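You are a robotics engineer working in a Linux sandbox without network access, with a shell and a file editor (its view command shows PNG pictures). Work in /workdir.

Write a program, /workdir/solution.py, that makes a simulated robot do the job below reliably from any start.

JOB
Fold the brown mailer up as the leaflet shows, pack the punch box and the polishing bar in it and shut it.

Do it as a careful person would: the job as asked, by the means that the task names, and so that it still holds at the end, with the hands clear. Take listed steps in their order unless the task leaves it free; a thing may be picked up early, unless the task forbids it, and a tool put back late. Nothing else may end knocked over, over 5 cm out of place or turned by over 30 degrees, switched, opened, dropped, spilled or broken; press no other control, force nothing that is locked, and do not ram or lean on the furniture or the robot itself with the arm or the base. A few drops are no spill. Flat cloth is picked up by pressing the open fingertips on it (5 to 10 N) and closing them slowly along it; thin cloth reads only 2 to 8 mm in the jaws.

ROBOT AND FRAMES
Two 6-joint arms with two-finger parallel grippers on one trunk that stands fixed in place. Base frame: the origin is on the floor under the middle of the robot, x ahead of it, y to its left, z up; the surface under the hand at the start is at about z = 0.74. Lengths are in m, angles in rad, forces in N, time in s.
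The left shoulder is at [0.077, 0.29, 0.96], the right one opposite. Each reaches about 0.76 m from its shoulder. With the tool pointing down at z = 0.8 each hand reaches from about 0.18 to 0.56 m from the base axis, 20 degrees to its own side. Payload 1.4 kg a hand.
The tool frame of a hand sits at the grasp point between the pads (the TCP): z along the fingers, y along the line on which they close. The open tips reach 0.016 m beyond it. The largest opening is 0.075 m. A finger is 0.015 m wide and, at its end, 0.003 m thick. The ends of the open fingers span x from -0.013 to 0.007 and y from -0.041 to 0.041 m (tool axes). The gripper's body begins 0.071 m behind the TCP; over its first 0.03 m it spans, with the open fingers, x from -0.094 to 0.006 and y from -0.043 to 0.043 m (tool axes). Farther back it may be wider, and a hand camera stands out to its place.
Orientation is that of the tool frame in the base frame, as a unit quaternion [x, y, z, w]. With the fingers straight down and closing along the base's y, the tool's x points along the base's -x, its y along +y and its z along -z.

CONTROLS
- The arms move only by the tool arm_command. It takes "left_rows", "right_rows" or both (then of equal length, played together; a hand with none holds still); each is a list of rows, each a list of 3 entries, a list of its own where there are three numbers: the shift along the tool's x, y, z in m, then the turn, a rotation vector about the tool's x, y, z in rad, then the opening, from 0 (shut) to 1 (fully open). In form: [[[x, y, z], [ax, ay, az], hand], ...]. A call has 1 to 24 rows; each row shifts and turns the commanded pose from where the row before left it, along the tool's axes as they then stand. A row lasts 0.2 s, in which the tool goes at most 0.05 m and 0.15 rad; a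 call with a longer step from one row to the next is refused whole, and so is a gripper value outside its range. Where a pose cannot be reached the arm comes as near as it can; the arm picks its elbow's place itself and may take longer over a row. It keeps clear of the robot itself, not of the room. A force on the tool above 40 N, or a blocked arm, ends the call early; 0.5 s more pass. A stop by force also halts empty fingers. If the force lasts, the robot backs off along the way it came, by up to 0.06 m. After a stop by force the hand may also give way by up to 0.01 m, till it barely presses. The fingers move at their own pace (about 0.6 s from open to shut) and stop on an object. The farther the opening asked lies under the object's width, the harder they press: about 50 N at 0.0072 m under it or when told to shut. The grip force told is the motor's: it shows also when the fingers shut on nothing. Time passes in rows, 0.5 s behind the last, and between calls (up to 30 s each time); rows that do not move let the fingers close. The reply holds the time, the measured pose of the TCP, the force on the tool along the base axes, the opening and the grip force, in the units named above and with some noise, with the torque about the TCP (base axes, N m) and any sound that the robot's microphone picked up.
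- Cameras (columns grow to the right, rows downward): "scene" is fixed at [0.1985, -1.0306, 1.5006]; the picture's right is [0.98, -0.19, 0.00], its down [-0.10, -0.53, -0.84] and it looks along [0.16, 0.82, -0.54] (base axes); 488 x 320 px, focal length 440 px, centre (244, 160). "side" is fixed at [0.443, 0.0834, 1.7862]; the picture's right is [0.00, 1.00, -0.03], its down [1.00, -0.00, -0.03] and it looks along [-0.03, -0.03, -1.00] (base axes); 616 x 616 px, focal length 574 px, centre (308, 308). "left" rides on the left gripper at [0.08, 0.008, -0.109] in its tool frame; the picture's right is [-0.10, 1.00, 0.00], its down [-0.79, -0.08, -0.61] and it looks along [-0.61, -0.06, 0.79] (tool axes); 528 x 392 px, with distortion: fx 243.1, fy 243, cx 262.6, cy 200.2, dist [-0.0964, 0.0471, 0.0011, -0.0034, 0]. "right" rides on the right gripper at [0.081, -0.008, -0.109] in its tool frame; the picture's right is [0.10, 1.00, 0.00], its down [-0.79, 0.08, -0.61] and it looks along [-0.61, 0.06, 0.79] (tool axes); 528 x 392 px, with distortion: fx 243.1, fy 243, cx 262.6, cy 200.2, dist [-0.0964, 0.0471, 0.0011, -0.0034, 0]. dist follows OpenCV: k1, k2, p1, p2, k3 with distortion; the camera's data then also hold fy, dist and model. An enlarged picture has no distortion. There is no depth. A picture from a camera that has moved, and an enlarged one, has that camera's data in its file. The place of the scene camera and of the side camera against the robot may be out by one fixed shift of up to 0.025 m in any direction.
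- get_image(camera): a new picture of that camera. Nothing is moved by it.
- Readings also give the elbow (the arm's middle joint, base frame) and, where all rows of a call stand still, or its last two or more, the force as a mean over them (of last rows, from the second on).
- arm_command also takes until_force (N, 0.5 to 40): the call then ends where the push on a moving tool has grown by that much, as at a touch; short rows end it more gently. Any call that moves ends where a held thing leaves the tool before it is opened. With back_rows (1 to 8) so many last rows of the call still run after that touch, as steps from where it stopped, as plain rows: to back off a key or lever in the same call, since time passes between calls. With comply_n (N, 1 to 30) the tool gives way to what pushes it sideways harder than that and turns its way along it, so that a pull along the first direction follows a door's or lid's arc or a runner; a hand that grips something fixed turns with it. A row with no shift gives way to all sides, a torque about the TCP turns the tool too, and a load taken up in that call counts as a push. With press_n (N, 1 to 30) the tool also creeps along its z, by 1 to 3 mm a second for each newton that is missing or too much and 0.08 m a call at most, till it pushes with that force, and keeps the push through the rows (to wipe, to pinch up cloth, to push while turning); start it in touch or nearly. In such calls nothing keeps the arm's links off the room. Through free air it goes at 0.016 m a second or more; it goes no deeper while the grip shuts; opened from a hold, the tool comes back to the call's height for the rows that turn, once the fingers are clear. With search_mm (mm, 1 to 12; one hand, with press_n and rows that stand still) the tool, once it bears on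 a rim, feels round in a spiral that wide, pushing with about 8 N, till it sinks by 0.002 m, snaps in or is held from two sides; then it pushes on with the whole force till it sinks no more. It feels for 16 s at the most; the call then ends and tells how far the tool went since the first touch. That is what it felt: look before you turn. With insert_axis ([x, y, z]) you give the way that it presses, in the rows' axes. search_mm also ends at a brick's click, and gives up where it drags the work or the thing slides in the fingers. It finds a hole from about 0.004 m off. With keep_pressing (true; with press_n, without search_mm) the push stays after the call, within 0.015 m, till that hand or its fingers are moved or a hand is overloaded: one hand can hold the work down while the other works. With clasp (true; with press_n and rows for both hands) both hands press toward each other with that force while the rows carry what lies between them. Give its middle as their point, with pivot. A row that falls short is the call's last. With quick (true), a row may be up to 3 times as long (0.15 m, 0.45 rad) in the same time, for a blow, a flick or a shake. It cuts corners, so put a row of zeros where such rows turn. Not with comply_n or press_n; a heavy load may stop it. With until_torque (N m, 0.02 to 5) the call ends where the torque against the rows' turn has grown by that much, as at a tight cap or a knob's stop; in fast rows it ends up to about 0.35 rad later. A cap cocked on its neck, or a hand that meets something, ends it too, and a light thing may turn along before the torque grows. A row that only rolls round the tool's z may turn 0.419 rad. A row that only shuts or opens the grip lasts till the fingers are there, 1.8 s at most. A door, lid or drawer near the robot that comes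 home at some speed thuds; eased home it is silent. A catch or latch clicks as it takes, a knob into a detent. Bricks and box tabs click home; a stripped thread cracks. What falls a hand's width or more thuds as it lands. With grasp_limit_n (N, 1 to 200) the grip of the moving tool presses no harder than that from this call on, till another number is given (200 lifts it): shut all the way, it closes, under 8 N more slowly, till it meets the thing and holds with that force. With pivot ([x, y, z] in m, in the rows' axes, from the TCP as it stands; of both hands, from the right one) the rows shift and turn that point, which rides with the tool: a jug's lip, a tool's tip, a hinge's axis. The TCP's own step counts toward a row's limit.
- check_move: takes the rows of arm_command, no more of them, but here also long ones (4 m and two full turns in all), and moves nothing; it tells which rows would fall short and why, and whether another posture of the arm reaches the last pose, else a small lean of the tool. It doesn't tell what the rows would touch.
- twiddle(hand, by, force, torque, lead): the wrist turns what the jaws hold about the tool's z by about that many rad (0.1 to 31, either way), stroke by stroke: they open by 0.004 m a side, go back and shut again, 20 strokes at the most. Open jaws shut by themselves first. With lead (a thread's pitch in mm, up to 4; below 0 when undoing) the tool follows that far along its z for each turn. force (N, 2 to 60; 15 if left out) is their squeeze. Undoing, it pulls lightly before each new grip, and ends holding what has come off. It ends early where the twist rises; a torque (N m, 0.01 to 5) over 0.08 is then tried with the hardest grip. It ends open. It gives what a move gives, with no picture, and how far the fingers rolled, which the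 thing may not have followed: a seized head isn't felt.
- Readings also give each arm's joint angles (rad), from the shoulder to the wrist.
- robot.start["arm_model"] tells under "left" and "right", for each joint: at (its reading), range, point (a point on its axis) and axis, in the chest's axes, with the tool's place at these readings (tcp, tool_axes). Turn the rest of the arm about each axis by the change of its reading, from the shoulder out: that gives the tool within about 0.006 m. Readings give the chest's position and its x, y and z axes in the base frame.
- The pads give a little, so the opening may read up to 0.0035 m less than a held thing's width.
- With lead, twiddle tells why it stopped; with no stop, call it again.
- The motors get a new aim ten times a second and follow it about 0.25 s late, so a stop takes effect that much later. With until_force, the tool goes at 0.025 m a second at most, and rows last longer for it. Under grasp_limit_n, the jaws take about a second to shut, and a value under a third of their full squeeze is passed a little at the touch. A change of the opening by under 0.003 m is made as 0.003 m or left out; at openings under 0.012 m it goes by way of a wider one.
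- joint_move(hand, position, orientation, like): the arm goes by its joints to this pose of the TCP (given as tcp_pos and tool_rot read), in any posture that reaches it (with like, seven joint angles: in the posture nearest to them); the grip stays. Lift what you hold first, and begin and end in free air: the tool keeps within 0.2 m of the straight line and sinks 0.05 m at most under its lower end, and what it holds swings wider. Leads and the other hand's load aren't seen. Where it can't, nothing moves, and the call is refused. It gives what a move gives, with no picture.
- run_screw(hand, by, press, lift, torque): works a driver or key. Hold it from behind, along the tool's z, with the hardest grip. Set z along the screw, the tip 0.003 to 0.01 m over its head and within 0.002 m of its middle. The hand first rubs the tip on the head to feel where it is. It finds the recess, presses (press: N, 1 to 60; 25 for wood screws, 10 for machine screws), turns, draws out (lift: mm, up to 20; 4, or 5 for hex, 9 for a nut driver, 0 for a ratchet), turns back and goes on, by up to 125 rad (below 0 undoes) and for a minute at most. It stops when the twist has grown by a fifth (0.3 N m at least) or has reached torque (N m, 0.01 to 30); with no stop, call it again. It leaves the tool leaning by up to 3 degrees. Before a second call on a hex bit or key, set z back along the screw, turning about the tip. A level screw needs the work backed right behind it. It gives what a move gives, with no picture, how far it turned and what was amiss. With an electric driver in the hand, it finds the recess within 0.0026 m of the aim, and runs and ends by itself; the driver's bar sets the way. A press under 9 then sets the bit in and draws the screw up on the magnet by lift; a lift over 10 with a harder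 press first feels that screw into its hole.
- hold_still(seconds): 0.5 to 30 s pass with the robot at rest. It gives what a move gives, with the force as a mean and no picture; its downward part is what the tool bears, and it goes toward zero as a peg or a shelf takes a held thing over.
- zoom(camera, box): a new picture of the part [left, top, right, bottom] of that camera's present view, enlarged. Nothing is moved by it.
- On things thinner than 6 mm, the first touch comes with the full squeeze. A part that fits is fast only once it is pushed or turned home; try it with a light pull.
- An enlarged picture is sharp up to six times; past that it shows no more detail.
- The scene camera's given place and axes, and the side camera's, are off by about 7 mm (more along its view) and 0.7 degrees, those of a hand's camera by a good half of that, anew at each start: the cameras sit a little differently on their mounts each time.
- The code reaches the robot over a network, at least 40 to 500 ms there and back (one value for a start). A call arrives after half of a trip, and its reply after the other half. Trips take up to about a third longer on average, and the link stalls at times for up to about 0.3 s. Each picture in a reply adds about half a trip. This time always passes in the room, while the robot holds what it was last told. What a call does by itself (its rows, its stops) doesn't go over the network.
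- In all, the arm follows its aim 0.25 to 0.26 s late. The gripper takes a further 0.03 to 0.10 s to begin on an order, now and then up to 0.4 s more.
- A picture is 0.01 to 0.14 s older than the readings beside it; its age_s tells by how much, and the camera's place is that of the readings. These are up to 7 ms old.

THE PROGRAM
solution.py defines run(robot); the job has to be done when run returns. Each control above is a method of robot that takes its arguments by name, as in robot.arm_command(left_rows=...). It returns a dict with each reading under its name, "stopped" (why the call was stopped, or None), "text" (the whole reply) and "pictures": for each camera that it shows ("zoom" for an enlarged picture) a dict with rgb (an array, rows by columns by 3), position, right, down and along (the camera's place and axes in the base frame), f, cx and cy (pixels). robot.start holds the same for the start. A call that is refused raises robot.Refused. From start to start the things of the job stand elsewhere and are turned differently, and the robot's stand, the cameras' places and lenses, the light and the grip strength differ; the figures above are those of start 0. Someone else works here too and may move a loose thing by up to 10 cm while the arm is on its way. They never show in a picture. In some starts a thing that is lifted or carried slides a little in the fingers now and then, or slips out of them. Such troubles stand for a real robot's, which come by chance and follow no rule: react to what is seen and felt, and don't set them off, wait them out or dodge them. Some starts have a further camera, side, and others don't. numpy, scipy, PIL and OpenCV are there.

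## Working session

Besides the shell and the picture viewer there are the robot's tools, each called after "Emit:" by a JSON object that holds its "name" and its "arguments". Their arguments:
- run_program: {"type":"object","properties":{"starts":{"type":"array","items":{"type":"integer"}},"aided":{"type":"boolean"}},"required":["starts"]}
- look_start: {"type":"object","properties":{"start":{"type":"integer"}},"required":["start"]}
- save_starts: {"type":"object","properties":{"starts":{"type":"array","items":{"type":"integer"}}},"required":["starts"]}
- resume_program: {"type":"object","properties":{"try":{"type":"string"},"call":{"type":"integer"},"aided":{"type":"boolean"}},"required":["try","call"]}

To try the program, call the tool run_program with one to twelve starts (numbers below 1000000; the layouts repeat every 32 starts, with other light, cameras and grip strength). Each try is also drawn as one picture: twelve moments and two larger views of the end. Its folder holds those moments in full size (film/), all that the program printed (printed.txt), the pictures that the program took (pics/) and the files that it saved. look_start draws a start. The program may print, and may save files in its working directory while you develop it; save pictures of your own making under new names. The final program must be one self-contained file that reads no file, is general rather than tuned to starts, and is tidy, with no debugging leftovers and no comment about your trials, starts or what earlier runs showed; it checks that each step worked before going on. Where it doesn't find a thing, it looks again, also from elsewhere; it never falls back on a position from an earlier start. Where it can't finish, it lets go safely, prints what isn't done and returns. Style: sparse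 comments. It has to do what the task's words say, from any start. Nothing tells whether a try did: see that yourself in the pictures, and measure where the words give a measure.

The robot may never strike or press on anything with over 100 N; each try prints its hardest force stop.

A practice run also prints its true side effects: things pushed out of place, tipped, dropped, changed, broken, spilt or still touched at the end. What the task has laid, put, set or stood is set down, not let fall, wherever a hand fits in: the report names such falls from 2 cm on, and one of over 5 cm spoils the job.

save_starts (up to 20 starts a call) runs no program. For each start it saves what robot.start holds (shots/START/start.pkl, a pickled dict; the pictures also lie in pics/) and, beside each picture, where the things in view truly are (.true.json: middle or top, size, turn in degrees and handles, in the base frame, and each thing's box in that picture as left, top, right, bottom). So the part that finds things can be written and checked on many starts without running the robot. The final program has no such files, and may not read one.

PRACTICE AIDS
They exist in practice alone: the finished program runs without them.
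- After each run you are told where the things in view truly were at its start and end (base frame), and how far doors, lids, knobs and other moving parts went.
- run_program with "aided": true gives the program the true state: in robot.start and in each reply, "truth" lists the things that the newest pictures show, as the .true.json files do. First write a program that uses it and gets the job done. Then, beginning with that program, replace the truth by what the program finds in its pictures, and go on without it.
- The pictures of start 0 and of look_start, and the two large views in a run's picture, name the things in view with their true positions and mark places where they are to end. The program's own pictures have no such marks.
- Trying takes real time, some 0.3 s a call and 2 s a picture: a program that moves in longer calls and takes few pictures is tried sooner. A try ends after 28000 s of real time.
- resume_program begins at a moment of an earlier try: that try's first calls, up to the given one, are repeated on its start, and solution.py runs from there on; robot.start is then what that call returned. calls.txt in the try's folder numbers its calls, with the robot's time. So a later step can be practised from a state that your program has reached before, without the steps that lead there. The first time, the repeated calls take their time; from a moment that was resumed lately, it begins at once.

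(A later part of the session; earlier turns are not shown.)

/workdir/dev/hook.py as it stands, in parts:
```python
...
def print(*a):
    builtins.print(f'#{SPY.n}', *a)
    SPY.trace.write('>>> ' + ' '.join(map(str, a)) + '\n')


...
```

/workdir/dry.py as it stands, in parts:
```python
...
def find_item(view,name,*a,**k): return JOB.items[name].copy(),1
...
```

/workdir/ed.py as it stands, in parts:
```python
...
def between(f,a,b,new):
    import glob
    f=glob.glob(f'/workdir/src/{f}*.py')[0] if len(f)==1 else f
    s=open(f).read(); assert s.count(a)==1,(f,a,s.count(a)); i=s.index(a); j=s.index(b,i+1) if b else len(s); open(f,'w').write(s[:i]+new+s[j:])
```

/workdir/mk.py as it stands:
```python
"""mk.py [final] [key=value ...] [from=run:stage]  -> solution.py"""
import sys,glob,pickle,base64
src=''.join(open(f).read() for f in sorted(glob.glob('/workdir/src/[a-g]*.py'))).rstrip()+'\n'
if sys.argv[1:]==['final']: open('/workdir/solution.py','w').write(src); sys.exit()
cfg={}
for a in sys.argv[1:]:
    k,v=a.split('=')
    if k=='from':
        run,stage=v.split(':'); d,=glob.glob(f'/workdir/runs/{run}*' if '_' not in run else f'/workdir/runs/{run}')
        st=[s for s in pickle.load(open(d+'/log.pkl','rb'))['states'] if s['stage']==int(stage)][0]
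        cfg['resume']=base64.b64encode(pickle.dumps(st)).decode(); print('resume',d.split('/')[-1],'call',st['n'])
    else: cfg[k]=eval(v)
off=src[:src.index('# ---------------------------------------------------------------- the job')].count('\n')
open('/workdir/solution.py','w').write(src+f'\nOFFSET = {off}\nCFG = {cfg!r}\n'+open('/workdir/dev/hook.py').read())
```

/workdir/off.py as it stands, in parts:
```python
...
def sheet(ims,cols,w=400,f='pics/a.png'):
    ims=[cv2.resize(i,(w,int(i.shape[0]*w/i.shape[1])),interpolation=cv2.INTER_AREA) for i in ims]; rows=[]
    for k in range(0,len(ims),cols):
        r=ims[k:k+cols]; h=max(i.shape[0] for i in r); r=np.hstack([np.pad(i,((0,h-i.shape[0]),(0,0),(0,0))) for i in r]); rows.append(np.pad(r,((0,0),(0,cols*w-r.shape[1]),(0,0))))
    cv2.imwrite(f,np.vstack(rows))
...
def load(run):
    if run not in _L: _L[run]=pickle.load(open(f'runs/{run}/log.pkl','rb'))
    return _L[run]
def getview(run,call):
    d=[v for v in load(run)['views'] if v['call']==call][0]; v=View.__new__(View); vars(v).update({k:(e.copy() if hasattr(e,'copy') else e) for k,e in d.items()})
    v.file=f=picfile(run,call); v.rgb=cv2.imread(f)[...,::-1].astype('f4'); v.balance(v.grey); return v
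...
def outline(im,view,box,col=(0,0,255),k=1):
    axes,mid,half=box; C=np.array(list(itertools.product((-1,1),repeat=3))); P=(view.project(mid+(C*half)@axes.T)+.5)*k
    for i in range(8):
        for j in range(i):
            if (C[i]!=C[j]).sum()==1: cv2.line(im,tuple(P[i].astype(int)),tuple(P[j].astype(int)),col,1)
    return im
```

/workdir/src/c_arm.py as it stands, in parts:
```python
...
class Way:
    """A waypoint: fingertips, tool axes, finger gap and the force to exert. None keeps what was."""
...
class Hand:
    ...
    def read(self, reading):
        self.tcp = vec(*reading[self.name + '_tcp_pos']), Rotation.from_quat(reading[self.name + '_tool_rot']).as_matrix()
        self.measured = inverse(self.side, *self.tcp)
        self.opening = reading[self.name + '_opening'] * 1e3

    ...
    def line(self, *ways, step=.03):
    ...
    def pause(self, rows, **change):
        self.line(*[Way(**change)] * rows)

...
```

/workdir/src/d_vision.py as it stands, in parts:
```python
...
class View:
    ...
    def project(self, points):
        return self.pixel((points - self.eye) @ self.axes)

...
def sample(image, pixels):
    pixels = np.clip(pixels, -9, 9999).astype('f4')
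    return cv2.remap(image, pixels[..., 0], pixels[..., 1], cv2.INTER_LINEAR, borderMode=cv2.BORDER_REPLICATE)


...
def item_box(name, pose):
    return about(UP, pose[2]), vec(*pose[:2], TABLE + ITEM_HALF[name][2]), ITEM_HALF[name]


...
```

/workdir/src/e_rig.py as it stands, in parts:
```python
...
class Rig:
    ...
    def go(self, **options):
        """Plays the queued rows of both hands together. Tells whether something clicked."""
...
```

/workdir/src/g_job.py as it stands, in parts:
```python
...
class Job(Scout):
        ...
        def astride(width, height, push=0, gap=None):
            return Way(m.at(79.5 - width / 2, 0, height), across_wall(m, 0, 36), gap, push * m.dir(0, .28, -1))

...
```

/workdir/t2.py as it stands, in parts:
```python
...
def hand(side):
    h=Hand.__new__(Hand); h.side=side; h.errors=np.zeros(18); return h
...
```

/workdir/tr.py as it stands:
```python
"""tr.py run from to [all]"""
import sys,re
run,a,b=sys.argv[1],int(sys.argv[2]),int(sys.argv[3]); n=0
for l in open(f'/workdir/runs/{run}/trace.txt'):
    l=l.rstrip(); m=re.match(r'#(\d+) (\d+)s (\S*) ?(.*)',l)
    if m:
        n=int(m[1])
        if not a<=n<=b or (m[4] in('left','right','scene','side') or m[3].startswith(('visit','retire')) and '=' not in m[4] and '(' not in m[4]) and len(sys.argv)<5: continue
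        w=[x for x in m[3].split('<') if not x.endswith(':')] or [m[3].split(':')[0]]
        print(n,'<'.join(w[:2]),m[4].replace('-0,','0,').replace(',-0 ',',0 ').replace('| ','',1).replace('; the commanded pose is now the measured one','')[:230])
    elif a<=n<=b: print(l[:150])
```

```bash
cd /workdir && cat > t.py <<'E'
from ed import *
between('g',"        for gap in (8.3, 8.7, 9.1):","        hand.line(astride(20, 16, gap=30)",'''        for squeeze in (13, 17, 10, 20, 14):
            hand.pause(6, gap=0)
            self.go(grasp_limit_n=squeeze)
            hand.line(astride(10, 14, 30), Way(), Way(), astride(10, 14))
            if self.go():
                break
            hand.line(astride(10, 17, gap=20), Way(), Way())
            self.go()
''')
E
cat ed.py; python3 t.py; sed -n '/def seat/,/def lock/p' src/g_job.py; python3 mk.py looks=0 from=065_start1:6 last=7
```

```text
def sub(f,a,b):
    import glob
    f=glob.glob(f'/workdir/src/{f}*.py')[0] if len(f)==1 else f
    s=open(f).read(); assert s.count(a)==1,(f,a,s.count(a)); open(f,'w').write(s.replace(a,b))
def between(f,a,b,new):
    import glob
    f=glob.glob(f'/workdir/src/{f}*.py')[0] if len(f)==1 else f
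    s=open(f).read(); assert s.count(a)==1,(f,a,s.count(a)); i=s.index(a); j=s.index(b,i+1) if b else len(s); open(f,'w').write(s[:i]+new+s[j:])
    def seat(self, hand, m):
        """Squeezes inner and outer wall together, low down, and pulls the inner wall's tab toward its slot."""
        def astride(width, height, push=0, gap=None):
            return Way(m.at(79.5 - width / 2, 0, height), across_wall(m, 0, 36), gap, push * m.dir(0, .28, -1))

        hand.line(astride(33, 29, 2, 33), astride(25, 25, 1, 25), Way())
        self.go()
        for height in (22, 18, 15):
            hand.line(astride(20, height + 1, gap=0), astride(12, height))
            hand.pause(6)
            self.go(grasp_limit_n=32)
            narrow = hand.opening < 11
            hand.line(astride(10, 22, gap=20), Way(), Way(), astride(10, 17), Way())
            self.go(grasp_limit_n=200)
            if narrow:
                break
        for squeeze in (13, 17, 10, 20, 14):
            hand.pause(6, gap=0)
            self.go(grasp_limit_n=squeeze)
            hand.line(astride(10, 14, 30), Way(), Way(), astride(10, 14))
            if self.go():
                break
            hand.line(astride(10, 17, gap=20), Way(), Way())
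            self.go()
        hand.line(astride(20, 16, gap=30), astride(50, 30, gap=64), Way(), step=.01)
        hand.withdraw(.07)
        self.go()

    def lock(self, hand, m):
resume 065_start1 call 168
```

Emit:
{"name": "resume_program", "arguments": {"try": "065_start1", "call": 168, "aided": true}}

```text
start 1: the program ran to its end; ended at 479 s after 48 calls; force stops 1, the hardest at 40 N; side effects: none; picture: runs/066_start1/film.png
truly, at the start (base frame, m): brown mailer middle [0.453, -0.016, 0.741], turned 11.0 degrees; punch box middle [0.335, 0.335, 0.748], turned -161.0 degrees; brown mailer inside top [0.452, -0.013, 0.743], turned 11.0 degrees; polishing bar middle [0.556, -0.209, 0.748], turned -111.0 degrees; brown mailer tuck flap middle [0.41, 0.203, 0.741], turned to -0.0 degrees (shut 90.0, open 0.0); brown mailer left lid wing middle [0.337, 0.116, 0.741], turned to 0.0 degrees (shut 90.0, open 0.0); brown mailer lid middle [0.424, 0.133, 0.741], turned to -0.0 degrees (shut 90.0, open 0.0); brown mailer left back ear middle [0.345, 0.039, 0.741], turned to 0.0 degrees (shut 90.0, open 0.0); brown mailer back wall middle [0.438, 0.059, 0.741], turned to -0.0 degrees (shut 90.0, open 0.0); brown mailer right lid wing middle [0.51, 0.15, 0.741], turned to 0.0 degrees (shut 90.0, open 0.0); brown mailer right back ear middle [0.532, 0.076, 0.741], turned to 0.0 degrees (shut 90.0, open 0.0); brown mailer left outer wall middle [0.347, -0.037, 0.741], turned to -0.0 degrees (shut 90.0, open 0.0); brown mailer left wall top middle [0.315, -0.044, 0.741], turned to -0.0 degrees (shut 90.0, open 0.0); brown mailer left inner wall middle [0.283, -0.05, 0.741], turned to -0.0 degrees (shut 90.0, open 0.0); brown mailer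 right outer wall middle [0.559, 0.004, 0.741], turned to -0.0 degrees (shut 90.0, open 0.0); white tray middle [0.45, -0.56, 0.752], turned -90.0 degrees
truly, at the end (base frame, m): brown mailer middle [0.34, 0.007, 0.789], turned -75.0 degrees; punch box middle [0.276, 0.329, 0.748], turned 90.0 degrees; brown mailer inside top [0.341, 0.008, 0.785], turned -75.0 degrees; polishing bar middle [0.546, -0.364, 0.748], turned 180.0 degrees; brown mailer right front ear middle [0.386, -0.058, 0.818], turned to 89.4 degrees (shut 90.0, open 0.0); brown mailer front wall middle [0.366, 0.015, 0.838], turned to 88.5 degrees (shut 90.0, open 0.0); brown mailer right outer wall middle [0.389, -0.06, 0.79], turned to 89.5 degrees (shut 90.0, open 0.0); brown mailer left front ear middle [0.347, 0.085, 0.818], turned to 94.4 degrees (shut 90.0, open 0.0); brown mailer right inner wall middle [0.389, -0.053, 0.79], turned to 96.4 degrees (shut 90.0, open 0.0); brown mailer right wall top middle [0.417, -0.049, 0.791], turned to 82.9 degrees (shut 90.0, open 0.0); brown mailer right back ear middle [0.388, -0.057, 0.762], turned to 89.4 degrees (shut 90.0, open 0.0); brown mailer left outer wall middle [0.314, 0.112, 0.789], turned to 6.7 degrees (shut 90.0, open 0.0); brown mailer left wall top middle [0.309, 0.145, 0.789], turned to 1.0 degrees (shut 90.0, open 0.0); brown mailer right lid wing middle [0.457, -0.052, 0.768], turned to -0.4 degrees (shut 90.0, open 0.0); brown mailer left inner wall middle [0.305, 0.176, 0.789], turned to 1.1 degrees (shut 90.0, open 0.0); brown mailer left back ear middle [0.348, 0.088, 0.762], turned to 87.7 degrees (shut 90.0, open 0.0)
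truly, parts that move: brown mailer tuck flap turns from 90 (shut) to 0 (open) degrees: -0 at the start, -12.3 to 15.1 on the way, 0.9 at the end; brown mailer left lid wing turns from 90 (shut) to 0 (open) degrees: 0 at the start, -5 to 0.7 on the way, -0.7 at the end; brown mailer lid turns from 90 (shut) to 0 (open) degrees: -0 at the start, -2 to 70.8 on the way, 36.4 at the end; brown mailer left back ear turns from 90 (shut) to 0 (open) degrees: 0 at the start, 0 to 151.9 on the way, 87.7 at the end; brown mailer back wall turns from 90 (shut) to 0 (open) degrees: -0 at the start, -0.1 to 132.4 on the way, 88.2 at the end; brown mailer right lid wing turns from 90 (shut) to 0 (open) degrees: 0 at the start, -7.8 to 0.1 on the way, -0.4 at the end; brown mailer right back ear turns from 90 (shut) to 0 (open) degrees: 0 at the start, -0.4 to 156.5 on the way, 89.4 at the end; brown mailer left outer wall turns from 90 (shut) to 0 (open) degrees: -0 at the start, -0 to 20.7 on the way, 6.7 at the end
#209 lock the right side wall: stopped in row 9 (right hand): the force on the tool passed its limit at 40 N (the readings are from after the stop); the commanded pose is now the measured one
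#216 478s stage 6 lock the right side wall: ok
```

```bash
cd /workdir && python3 tr.py 066_start1 168 216
```

```text
169 pinch:67<hold_lid:102 438,1,-90.0 front=80 back=68 lid=17 feR=95 beR=91 feL=95 beL=88 pun(276,329,748,90,0) pol(546,-364,748,180,0) |l -54,73,98 e2,-2,0 F-1,-2,0 o2
171 carry:111<hold_lid:104 441,-1,-86.2 |l -57,73,99 e1,1,1 F0,12,-1 o2
look 441,-1,-86.2 (0.0s)
177 roll:348<fold_side:332 433,0,-86.8 back=71 tilt13(u0,v13) |l -54,46,124 e1,-2,-3 F1,11,-2 o2
178 roll:351<fold_side:332 434,0,-85.7 tilt13(u0,v13) |r 194,30,5 e1,1,-1 F6,11,-3 o0
179 roll:354<fold_side:332 435,1,-86.7 back=67 lid=18 oR=8 tR=5 iR=5 |l -56,75,97 e0,-3,-1 F-2,-8,0 o2 |r 189,30,21 e0,-1,0 F0,0,-1 o0
180 upright:124<roll:356 435,1,-86.1 back=90 lid=-0 |l -56,43,96 e-1,-4,-7 F-1,-4,13 o2 |r 190,28,21 e0,-1,1 F1,-2,-1 o0
181 roll:360<fold_side:332 434,1,-86.0 oR=86 tR=7 |l -56,44,96 e-1,-4,-7 F0,0,13 o2 |r 81,8,104 e-3,-1,0 F2,4,-1 o0
182 roll:362<fold_side:332 434,1,-86.1 oR=90 tR=9 iR=8 |l -56,44,96 e-1,-4,-7 F1,1,13 o2 |r 95,7,86 e-5,-2,2 F-1,0,5 o60
183 roll:366<fold_side:332 434,1,-86.1 tR=82 iR=26 |l -56,44,96 e-1,-4,-7 F-1,0,13 o2 |r 71,4,37 e4,-4,-6 F0,1,5 o66
184 roll:366<fold_side:332 434,1,-86.1 feR=89 oR=88 tR=85 iR=68 |l -56,44,96 e-1,-4,-7 F-1,0,13 o2 |r 76,6,30 e9,-2,-4 F-2,3,1 o38
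185 seat:374<fold_side:337 434,1,-86.1 feR=91 iR=76 |l -56,44,96 e-1,-4,-7 F-1,-1,14 o2 |r 71,7,28 e1,4,3 F3,-5,6 o23
186 seat:378<fold_side:337 434,1,-86.1 tR=69 iR=111 |l -56,44,96 e-1,-4,-7 F-1,1,14 o2 |r 77,7,28 e1,4,6 F-1,-1,3 o8.6/30N
187 seat:381<fold_side:337 434,1,-86.0 feR=89 tR=72 iR=96 |l -56,44,96 e-1,-4,-7 F0,1,14 o2 |r 73,7,21 e-4,4,4 F-1,1,3 o20
188 seat:386<fold_side:337 434,1,-86.0 tR=69 iR=111 |l -56,44,96 e-1,-4,-7 F-1,0,14 o2 |r 77,7,20 e0,4,3 F1,-3,2 o8.6/31N
189 seat:388<fold_side:337 434,1,-85.9 |l -56,44,96 e-1,-4,-7 F-1,2,14 o2 |r 77,7,20 e0,5,6 F1,-4,5 o8.6/31N
190 seat:391<fold_side:337 434,1,-85.9 iR=102 |l -56,44,96 e-1,-4,-7 F0,2,14 o2 |r 75,6,21 e-2,4,4 F1,2,-1 o20
191 seat:386<fold_side:337 434,1,-85.9 iR=110 |l -56,44,96 e-1,-4,-7 F0,0,15 o2 |r 76,6,20 e-1,3,3 F-1,0,0 o9.1/15N
192 seat:388<fold_side:337 434,1,-85.9 front=88 tR=80 iR=100 |l -56,44,96 e-1,-4,-6 F0,1,15 o2 |r 76,7,12 e-1,5,-2 F-2,2,-2 o9.1/15N heard=click
193 seat:394<fold_side:337 434,1,-85.9 |l -56,44,96 e-1,-5,-6 F0,2,14 o2 |r 58,-38,86 e2,1,0 F-3,4,-2 o64
194 lock:403<fold_side:338 405,-24,-83.3 front=85 tR=75 iR=105 wL=-3 tilt12(u9,v-7) |l -70,58,97 e4,-24,-6 F1,1,12 o2 |r 73,-20,58 e20,-50,-47 F-1,0,-12 o9.9/19N
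195 visit 362,-1,-82.7 front=88 back=87 lid=52 tR=73 oL=12 tilt65(u5,v-64) |l -63,76,62 e-18,-46,-40 F1,0,7 o2 |r 87,-51,211 e1,-2,1 F0,2,0 o75
look 362,-1,-82.7 front=88 lid=52 feR=89 tR=73 iR=105 oL=12 (0.0s)
200 carry:107<hold_lid:104 362,0,-83.1 lid=54 tilt67(u5,v-66) |l -64,76,60 e-19,-47,-42 F2,0,8 o2 |r 291,-87,240 e0,1,1 F-3,0,-3 o75
201 carry:111<hold_lid:104 421,-16,-87.6 lid=32 tR=75 oL=8 wL=-1 tilt24(u12,v-20) |l -71,58,102 e1,-2,0 F0,-2,1 o2
202 upright:124<fold_side:334 375,11,-86.1 lid=69 tR=80 iR=99 oL=21 tilt79(u4,v-79) |l -62,64,49 e-21,-46,-54 F1,1,4 o2
203 upright:130<fold_side:334 357,16,-83.7 oL=16 tilt83(u2,v-82) |l -60,64,43 e-30,-56,-59 F0,4,2 o2
204 upright:130<fold_side:334 348,17,-82.9 oL=12 tilt84(u1,v-82) |l -59,65,43 e-33,-57,-60 F0,3,3 o2
205 seat:374<fold_side:337 363,23,-65.3 tR=83 iR=96 wR=-6 oL=7 wL=-4 tilt86(u-2,v-90) |l -46,69,42 e-57,-40,-61 F1,3,1 o3 |r 105,56,76 e-5,35,51 F3,-15,19 o42
206 seat:378<fold_side:337 364,23,-65.3 tilt86(u-1,v-90) |l -46,68,42 e-56,-40,-61 F-1,4,2 o3 |r 86,62,77 e-29,43,55 F-3,-9,16 o0
207 seat:381<fold_side:337 364,22,-64.7 tilt86(u-2,v-90) |l -46,68,42 e-57,-39,-61 F0,3,2 o3 |r 96,60,75 e-20,42,58 F-2,-11,21 o20
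208 seat:386<fold_side:337 364,22,-64.6 wR=-8 tilt86(u-2,v-90) |l -46,68,42 e-57,-39,-61 F-1,3,2 o3 |r 87,62,76 e-29,45,59 F-3,-11,19 o0
209 seat:388<fold_side:337 363,20,-61.4 lid=64 wR=-6 tilt86(u-2,v-90) |l -46,71,45 e-62,-38,-58 F1,1,0 o2 |r 86,67,79 e-29,54,65 F-1,-2,4 o0 stopped=stopped in row 9 (right hand): the force on the tool passed its limit at 40 N (the readings are from after t
>>> lock the right side wall: stopped in row 9 (right hand): the force on the tool passed its limit at 40 N (the readings are from after the stop); th
210 recover:669 348,14,-66.9 wR=-0 wL=-1 tilt88(u0,v-90) |l -84,100,115 e1,-1,-3 F0,0,-2 o27 |r 81,46,139 e5,-8,-14 F1,1,-3 o0
211 visit 346,13,-64.1 lid=36 tilt88(u0,v-90) |l -69,20,216 e-5,-9,-6 F1,1,0 o75
212 visit 345,13,-67.2 tilt88(u0,v-90) |r 73,-22,183 e4,-5,-11 F1,0,-1 o75
look 345,13,-67.2 lid=36 oL=7 (0.0s)
>>> 478s stage 6 lock the right side wall: ok
```

```bash
cd /workdir && sed -n '/^#271 /,/^#283 /p' runs/065_start12/trace.txt | cut -c1-120; cat > t.py <<'E'
exec(open('off.py').read())
run='065_start12'; L=load(run)
ims=[]
st=[s for s in L['states'] if s['stage']==8][0]
print([ (k[1],v) for k,v in dict((k[1],v) for k,v in st['job'][1])['items'][1]])
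for c in (272,274,276):
    try: v=getview(run,c)
    except Exception as e: print(c,e); continue
    p,s=find_item(v,'punch box',(.524,.364),(.05,.05)); print(c,v.camera,p,s,v.grey)
    im=np.clip(v.rgb[...,::-1]*128,0,255).astype('u1').copy(); outline(im,v,item_box('punch box',p)); ims.append(im)
sheet(ims,3,500)
E
python3 t.py
```

```text
#271 594s pick:425<pack:525 | 418,-38,-70.2 |l -362,205,63 e-2,-0,-1 F0,-3,0 o75 |r 59,42,99 e-1,1,-4 F0,5,14 o2
#272 594s pick:426<pack:525 left
#273 597s visit:<scan:<locate:<pick:428<pack:525 | 418,-38,-70.2 |l -358,80,209 e-0,0,2 F0,1,-2 o75 |r 59,42,99 e-1,1,-4
#274 597s scan:<locate:<pick:428<pack:525 left
#275 600s visit:<scan:<locate:<pick:428<pack:525 | 418,-38,-70.5 |l -592,25,137 e-4,1,0 F1,-2,0 o75 |r 58,43,99 e-1,1,-4
#276 600s scan:<locate:<pick:428<pack:525 left
#277 600s locate:<pick:428<pack:525 scene
#278 604s visit:<scan:<locate:<pick:428<pack:525 | 418,-38,-70.5 |l -438,203,173 e0,2,0 F1,-2,-0 o75 |r 58,42,99 e-1,1,-
#279 604s scan:<locate:<pick:428<pack:525 left
#280 604s locate:<pick:428<pack:525 scene
#281 604s locate:<pick:428<pack:525 side
#282 610s pick:425<pack:525 | 418,-38,-70.6 |l -361,198,63 e0,-1,-1 F-0,3,-1 o75 |r 58,42,99 e-1,1,-4 F0,4,14 o2
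#283 610s pick:426<pack:525 left
[('punch box', ('is', array([0.52, 0.37, 0.  ]))), ('polishing bar', ('is', array([  0.67,  -0.28, -30.  ])))]
272 left [   0.52    0.37 -180.41] 0.3593297039174612 [178.41 195.39 208.09]
274 left [   0.52    0.36 -180.83] 0.24221318930475294 [170.65 186.12 197.57]
276 left [  0.51   0.37 178.65] 0.27599852675171044 [170.35 185.34 197.08]
```

View /workdir/pics/a.png

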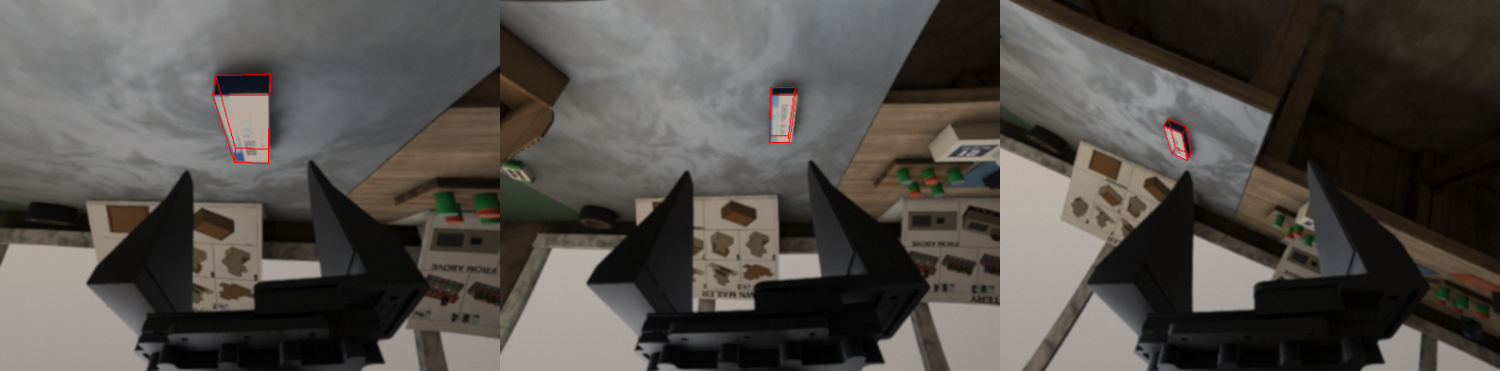

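```bash
cd /workdir && cat > t.py <<'E'
exec(open('off.py').read())
import json
ims=[]
def top(v,name,pose,k=4):
    axes,mid,half=item_box(name,pose)
    g=np.dstack([*np.meshgrid(np.arange(-60,60,1/k),np.arange(-25,25,1/k)),np.full((50*k,120*k),8.5)])/1e3
    return np.clip(sample(v.rgb,v.project(mid+g@axes.T))[...,::-1]*128,0,255).astype('u1')
for run in ('065_start12','065_start15','065_start1','064_start1','063_start0','063_start6','064_start12'):
    L=load(run); n=0
    for l in open(f'runs/{run}/trace.txt'):
        m=re.match(r'#(\d+) \d+s pick:\d+\S* (left|right)$',l.strip())
        if m and n<4:
            v=getview(run,int(m[1])); name='punch box' if m[2]=='left' else 'polishing bar'
            eye=v.eye+v.axes[:,2]*.17
            p,s=find_item(v,name,eye[:2],(.08,.08)); print(run,m[1],name,p,round(s,2)); im=top(v,name,p); cv2.putText(im,f'{run[4:]} {s:.2f}',(2,14),0,.5,(0,0,255)); ims.append(im); n+=1
sheet(ims,4,380)
E
python3 t.py
```

```text
065_start12 51 punch box [   0.52    0.36 -103.  ] 0.78
065_start12 58 polishing bar [  0.44  -0.17 122.89] 0.72
065_start12 272 punch box [   0.52    0.37 -180.41] 0.36
065_start12 283 punch box [   0.52    0.36 -180.61] 0.37
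065_start15 50 punch box [   0.43    0.32 -140.34] 0.62
065_start15 57 polishing bar [  0.59  -0.26 128.25] 0.62
065_start1 50 punch box [   0.33    0.34 -160.86] 0.62
065_start1 57 polishing bar [   0.55   -0.21 -110.17] 0.66
064_start1 50 punch box [   0.33    0.34 -160.73] 0.62
064_start1 57 polishing bar [ 0.55 -0.21 69.82] 0.69
064_start1 254 punch box [ 0.27  0.33 90.3 ] 0.82
064_start1 285 polishing bar [   0.56   -0.36 -179.6 ] 0.69
063_start0 50 punch box [   0.48    0.32 -146.46] 0.64
063_start0 57 polishing bar [   0.35   -0.28 -160.35] 0.88
063_start0 64 polishing bar [   0.4    -0.24 -162.41] 0.92
063_start6 51 punch box [ 0.28  0.17 22.39] 0.7
063_start6 58 polishing bar [  0.33  -0.35 -23.08] 0.74
063_start6 91 polishing bar [  0.33  -0.35 157.92] 0.78
063_start6 104 polishing bar [  0.33  -0.35 157.09] 0.77
064_start12 51 punch box [   0.52    0.36 -102.87] 0.78
064_start12 58 polishing bar [  0.43  -0.17 122.91] 0.74
```

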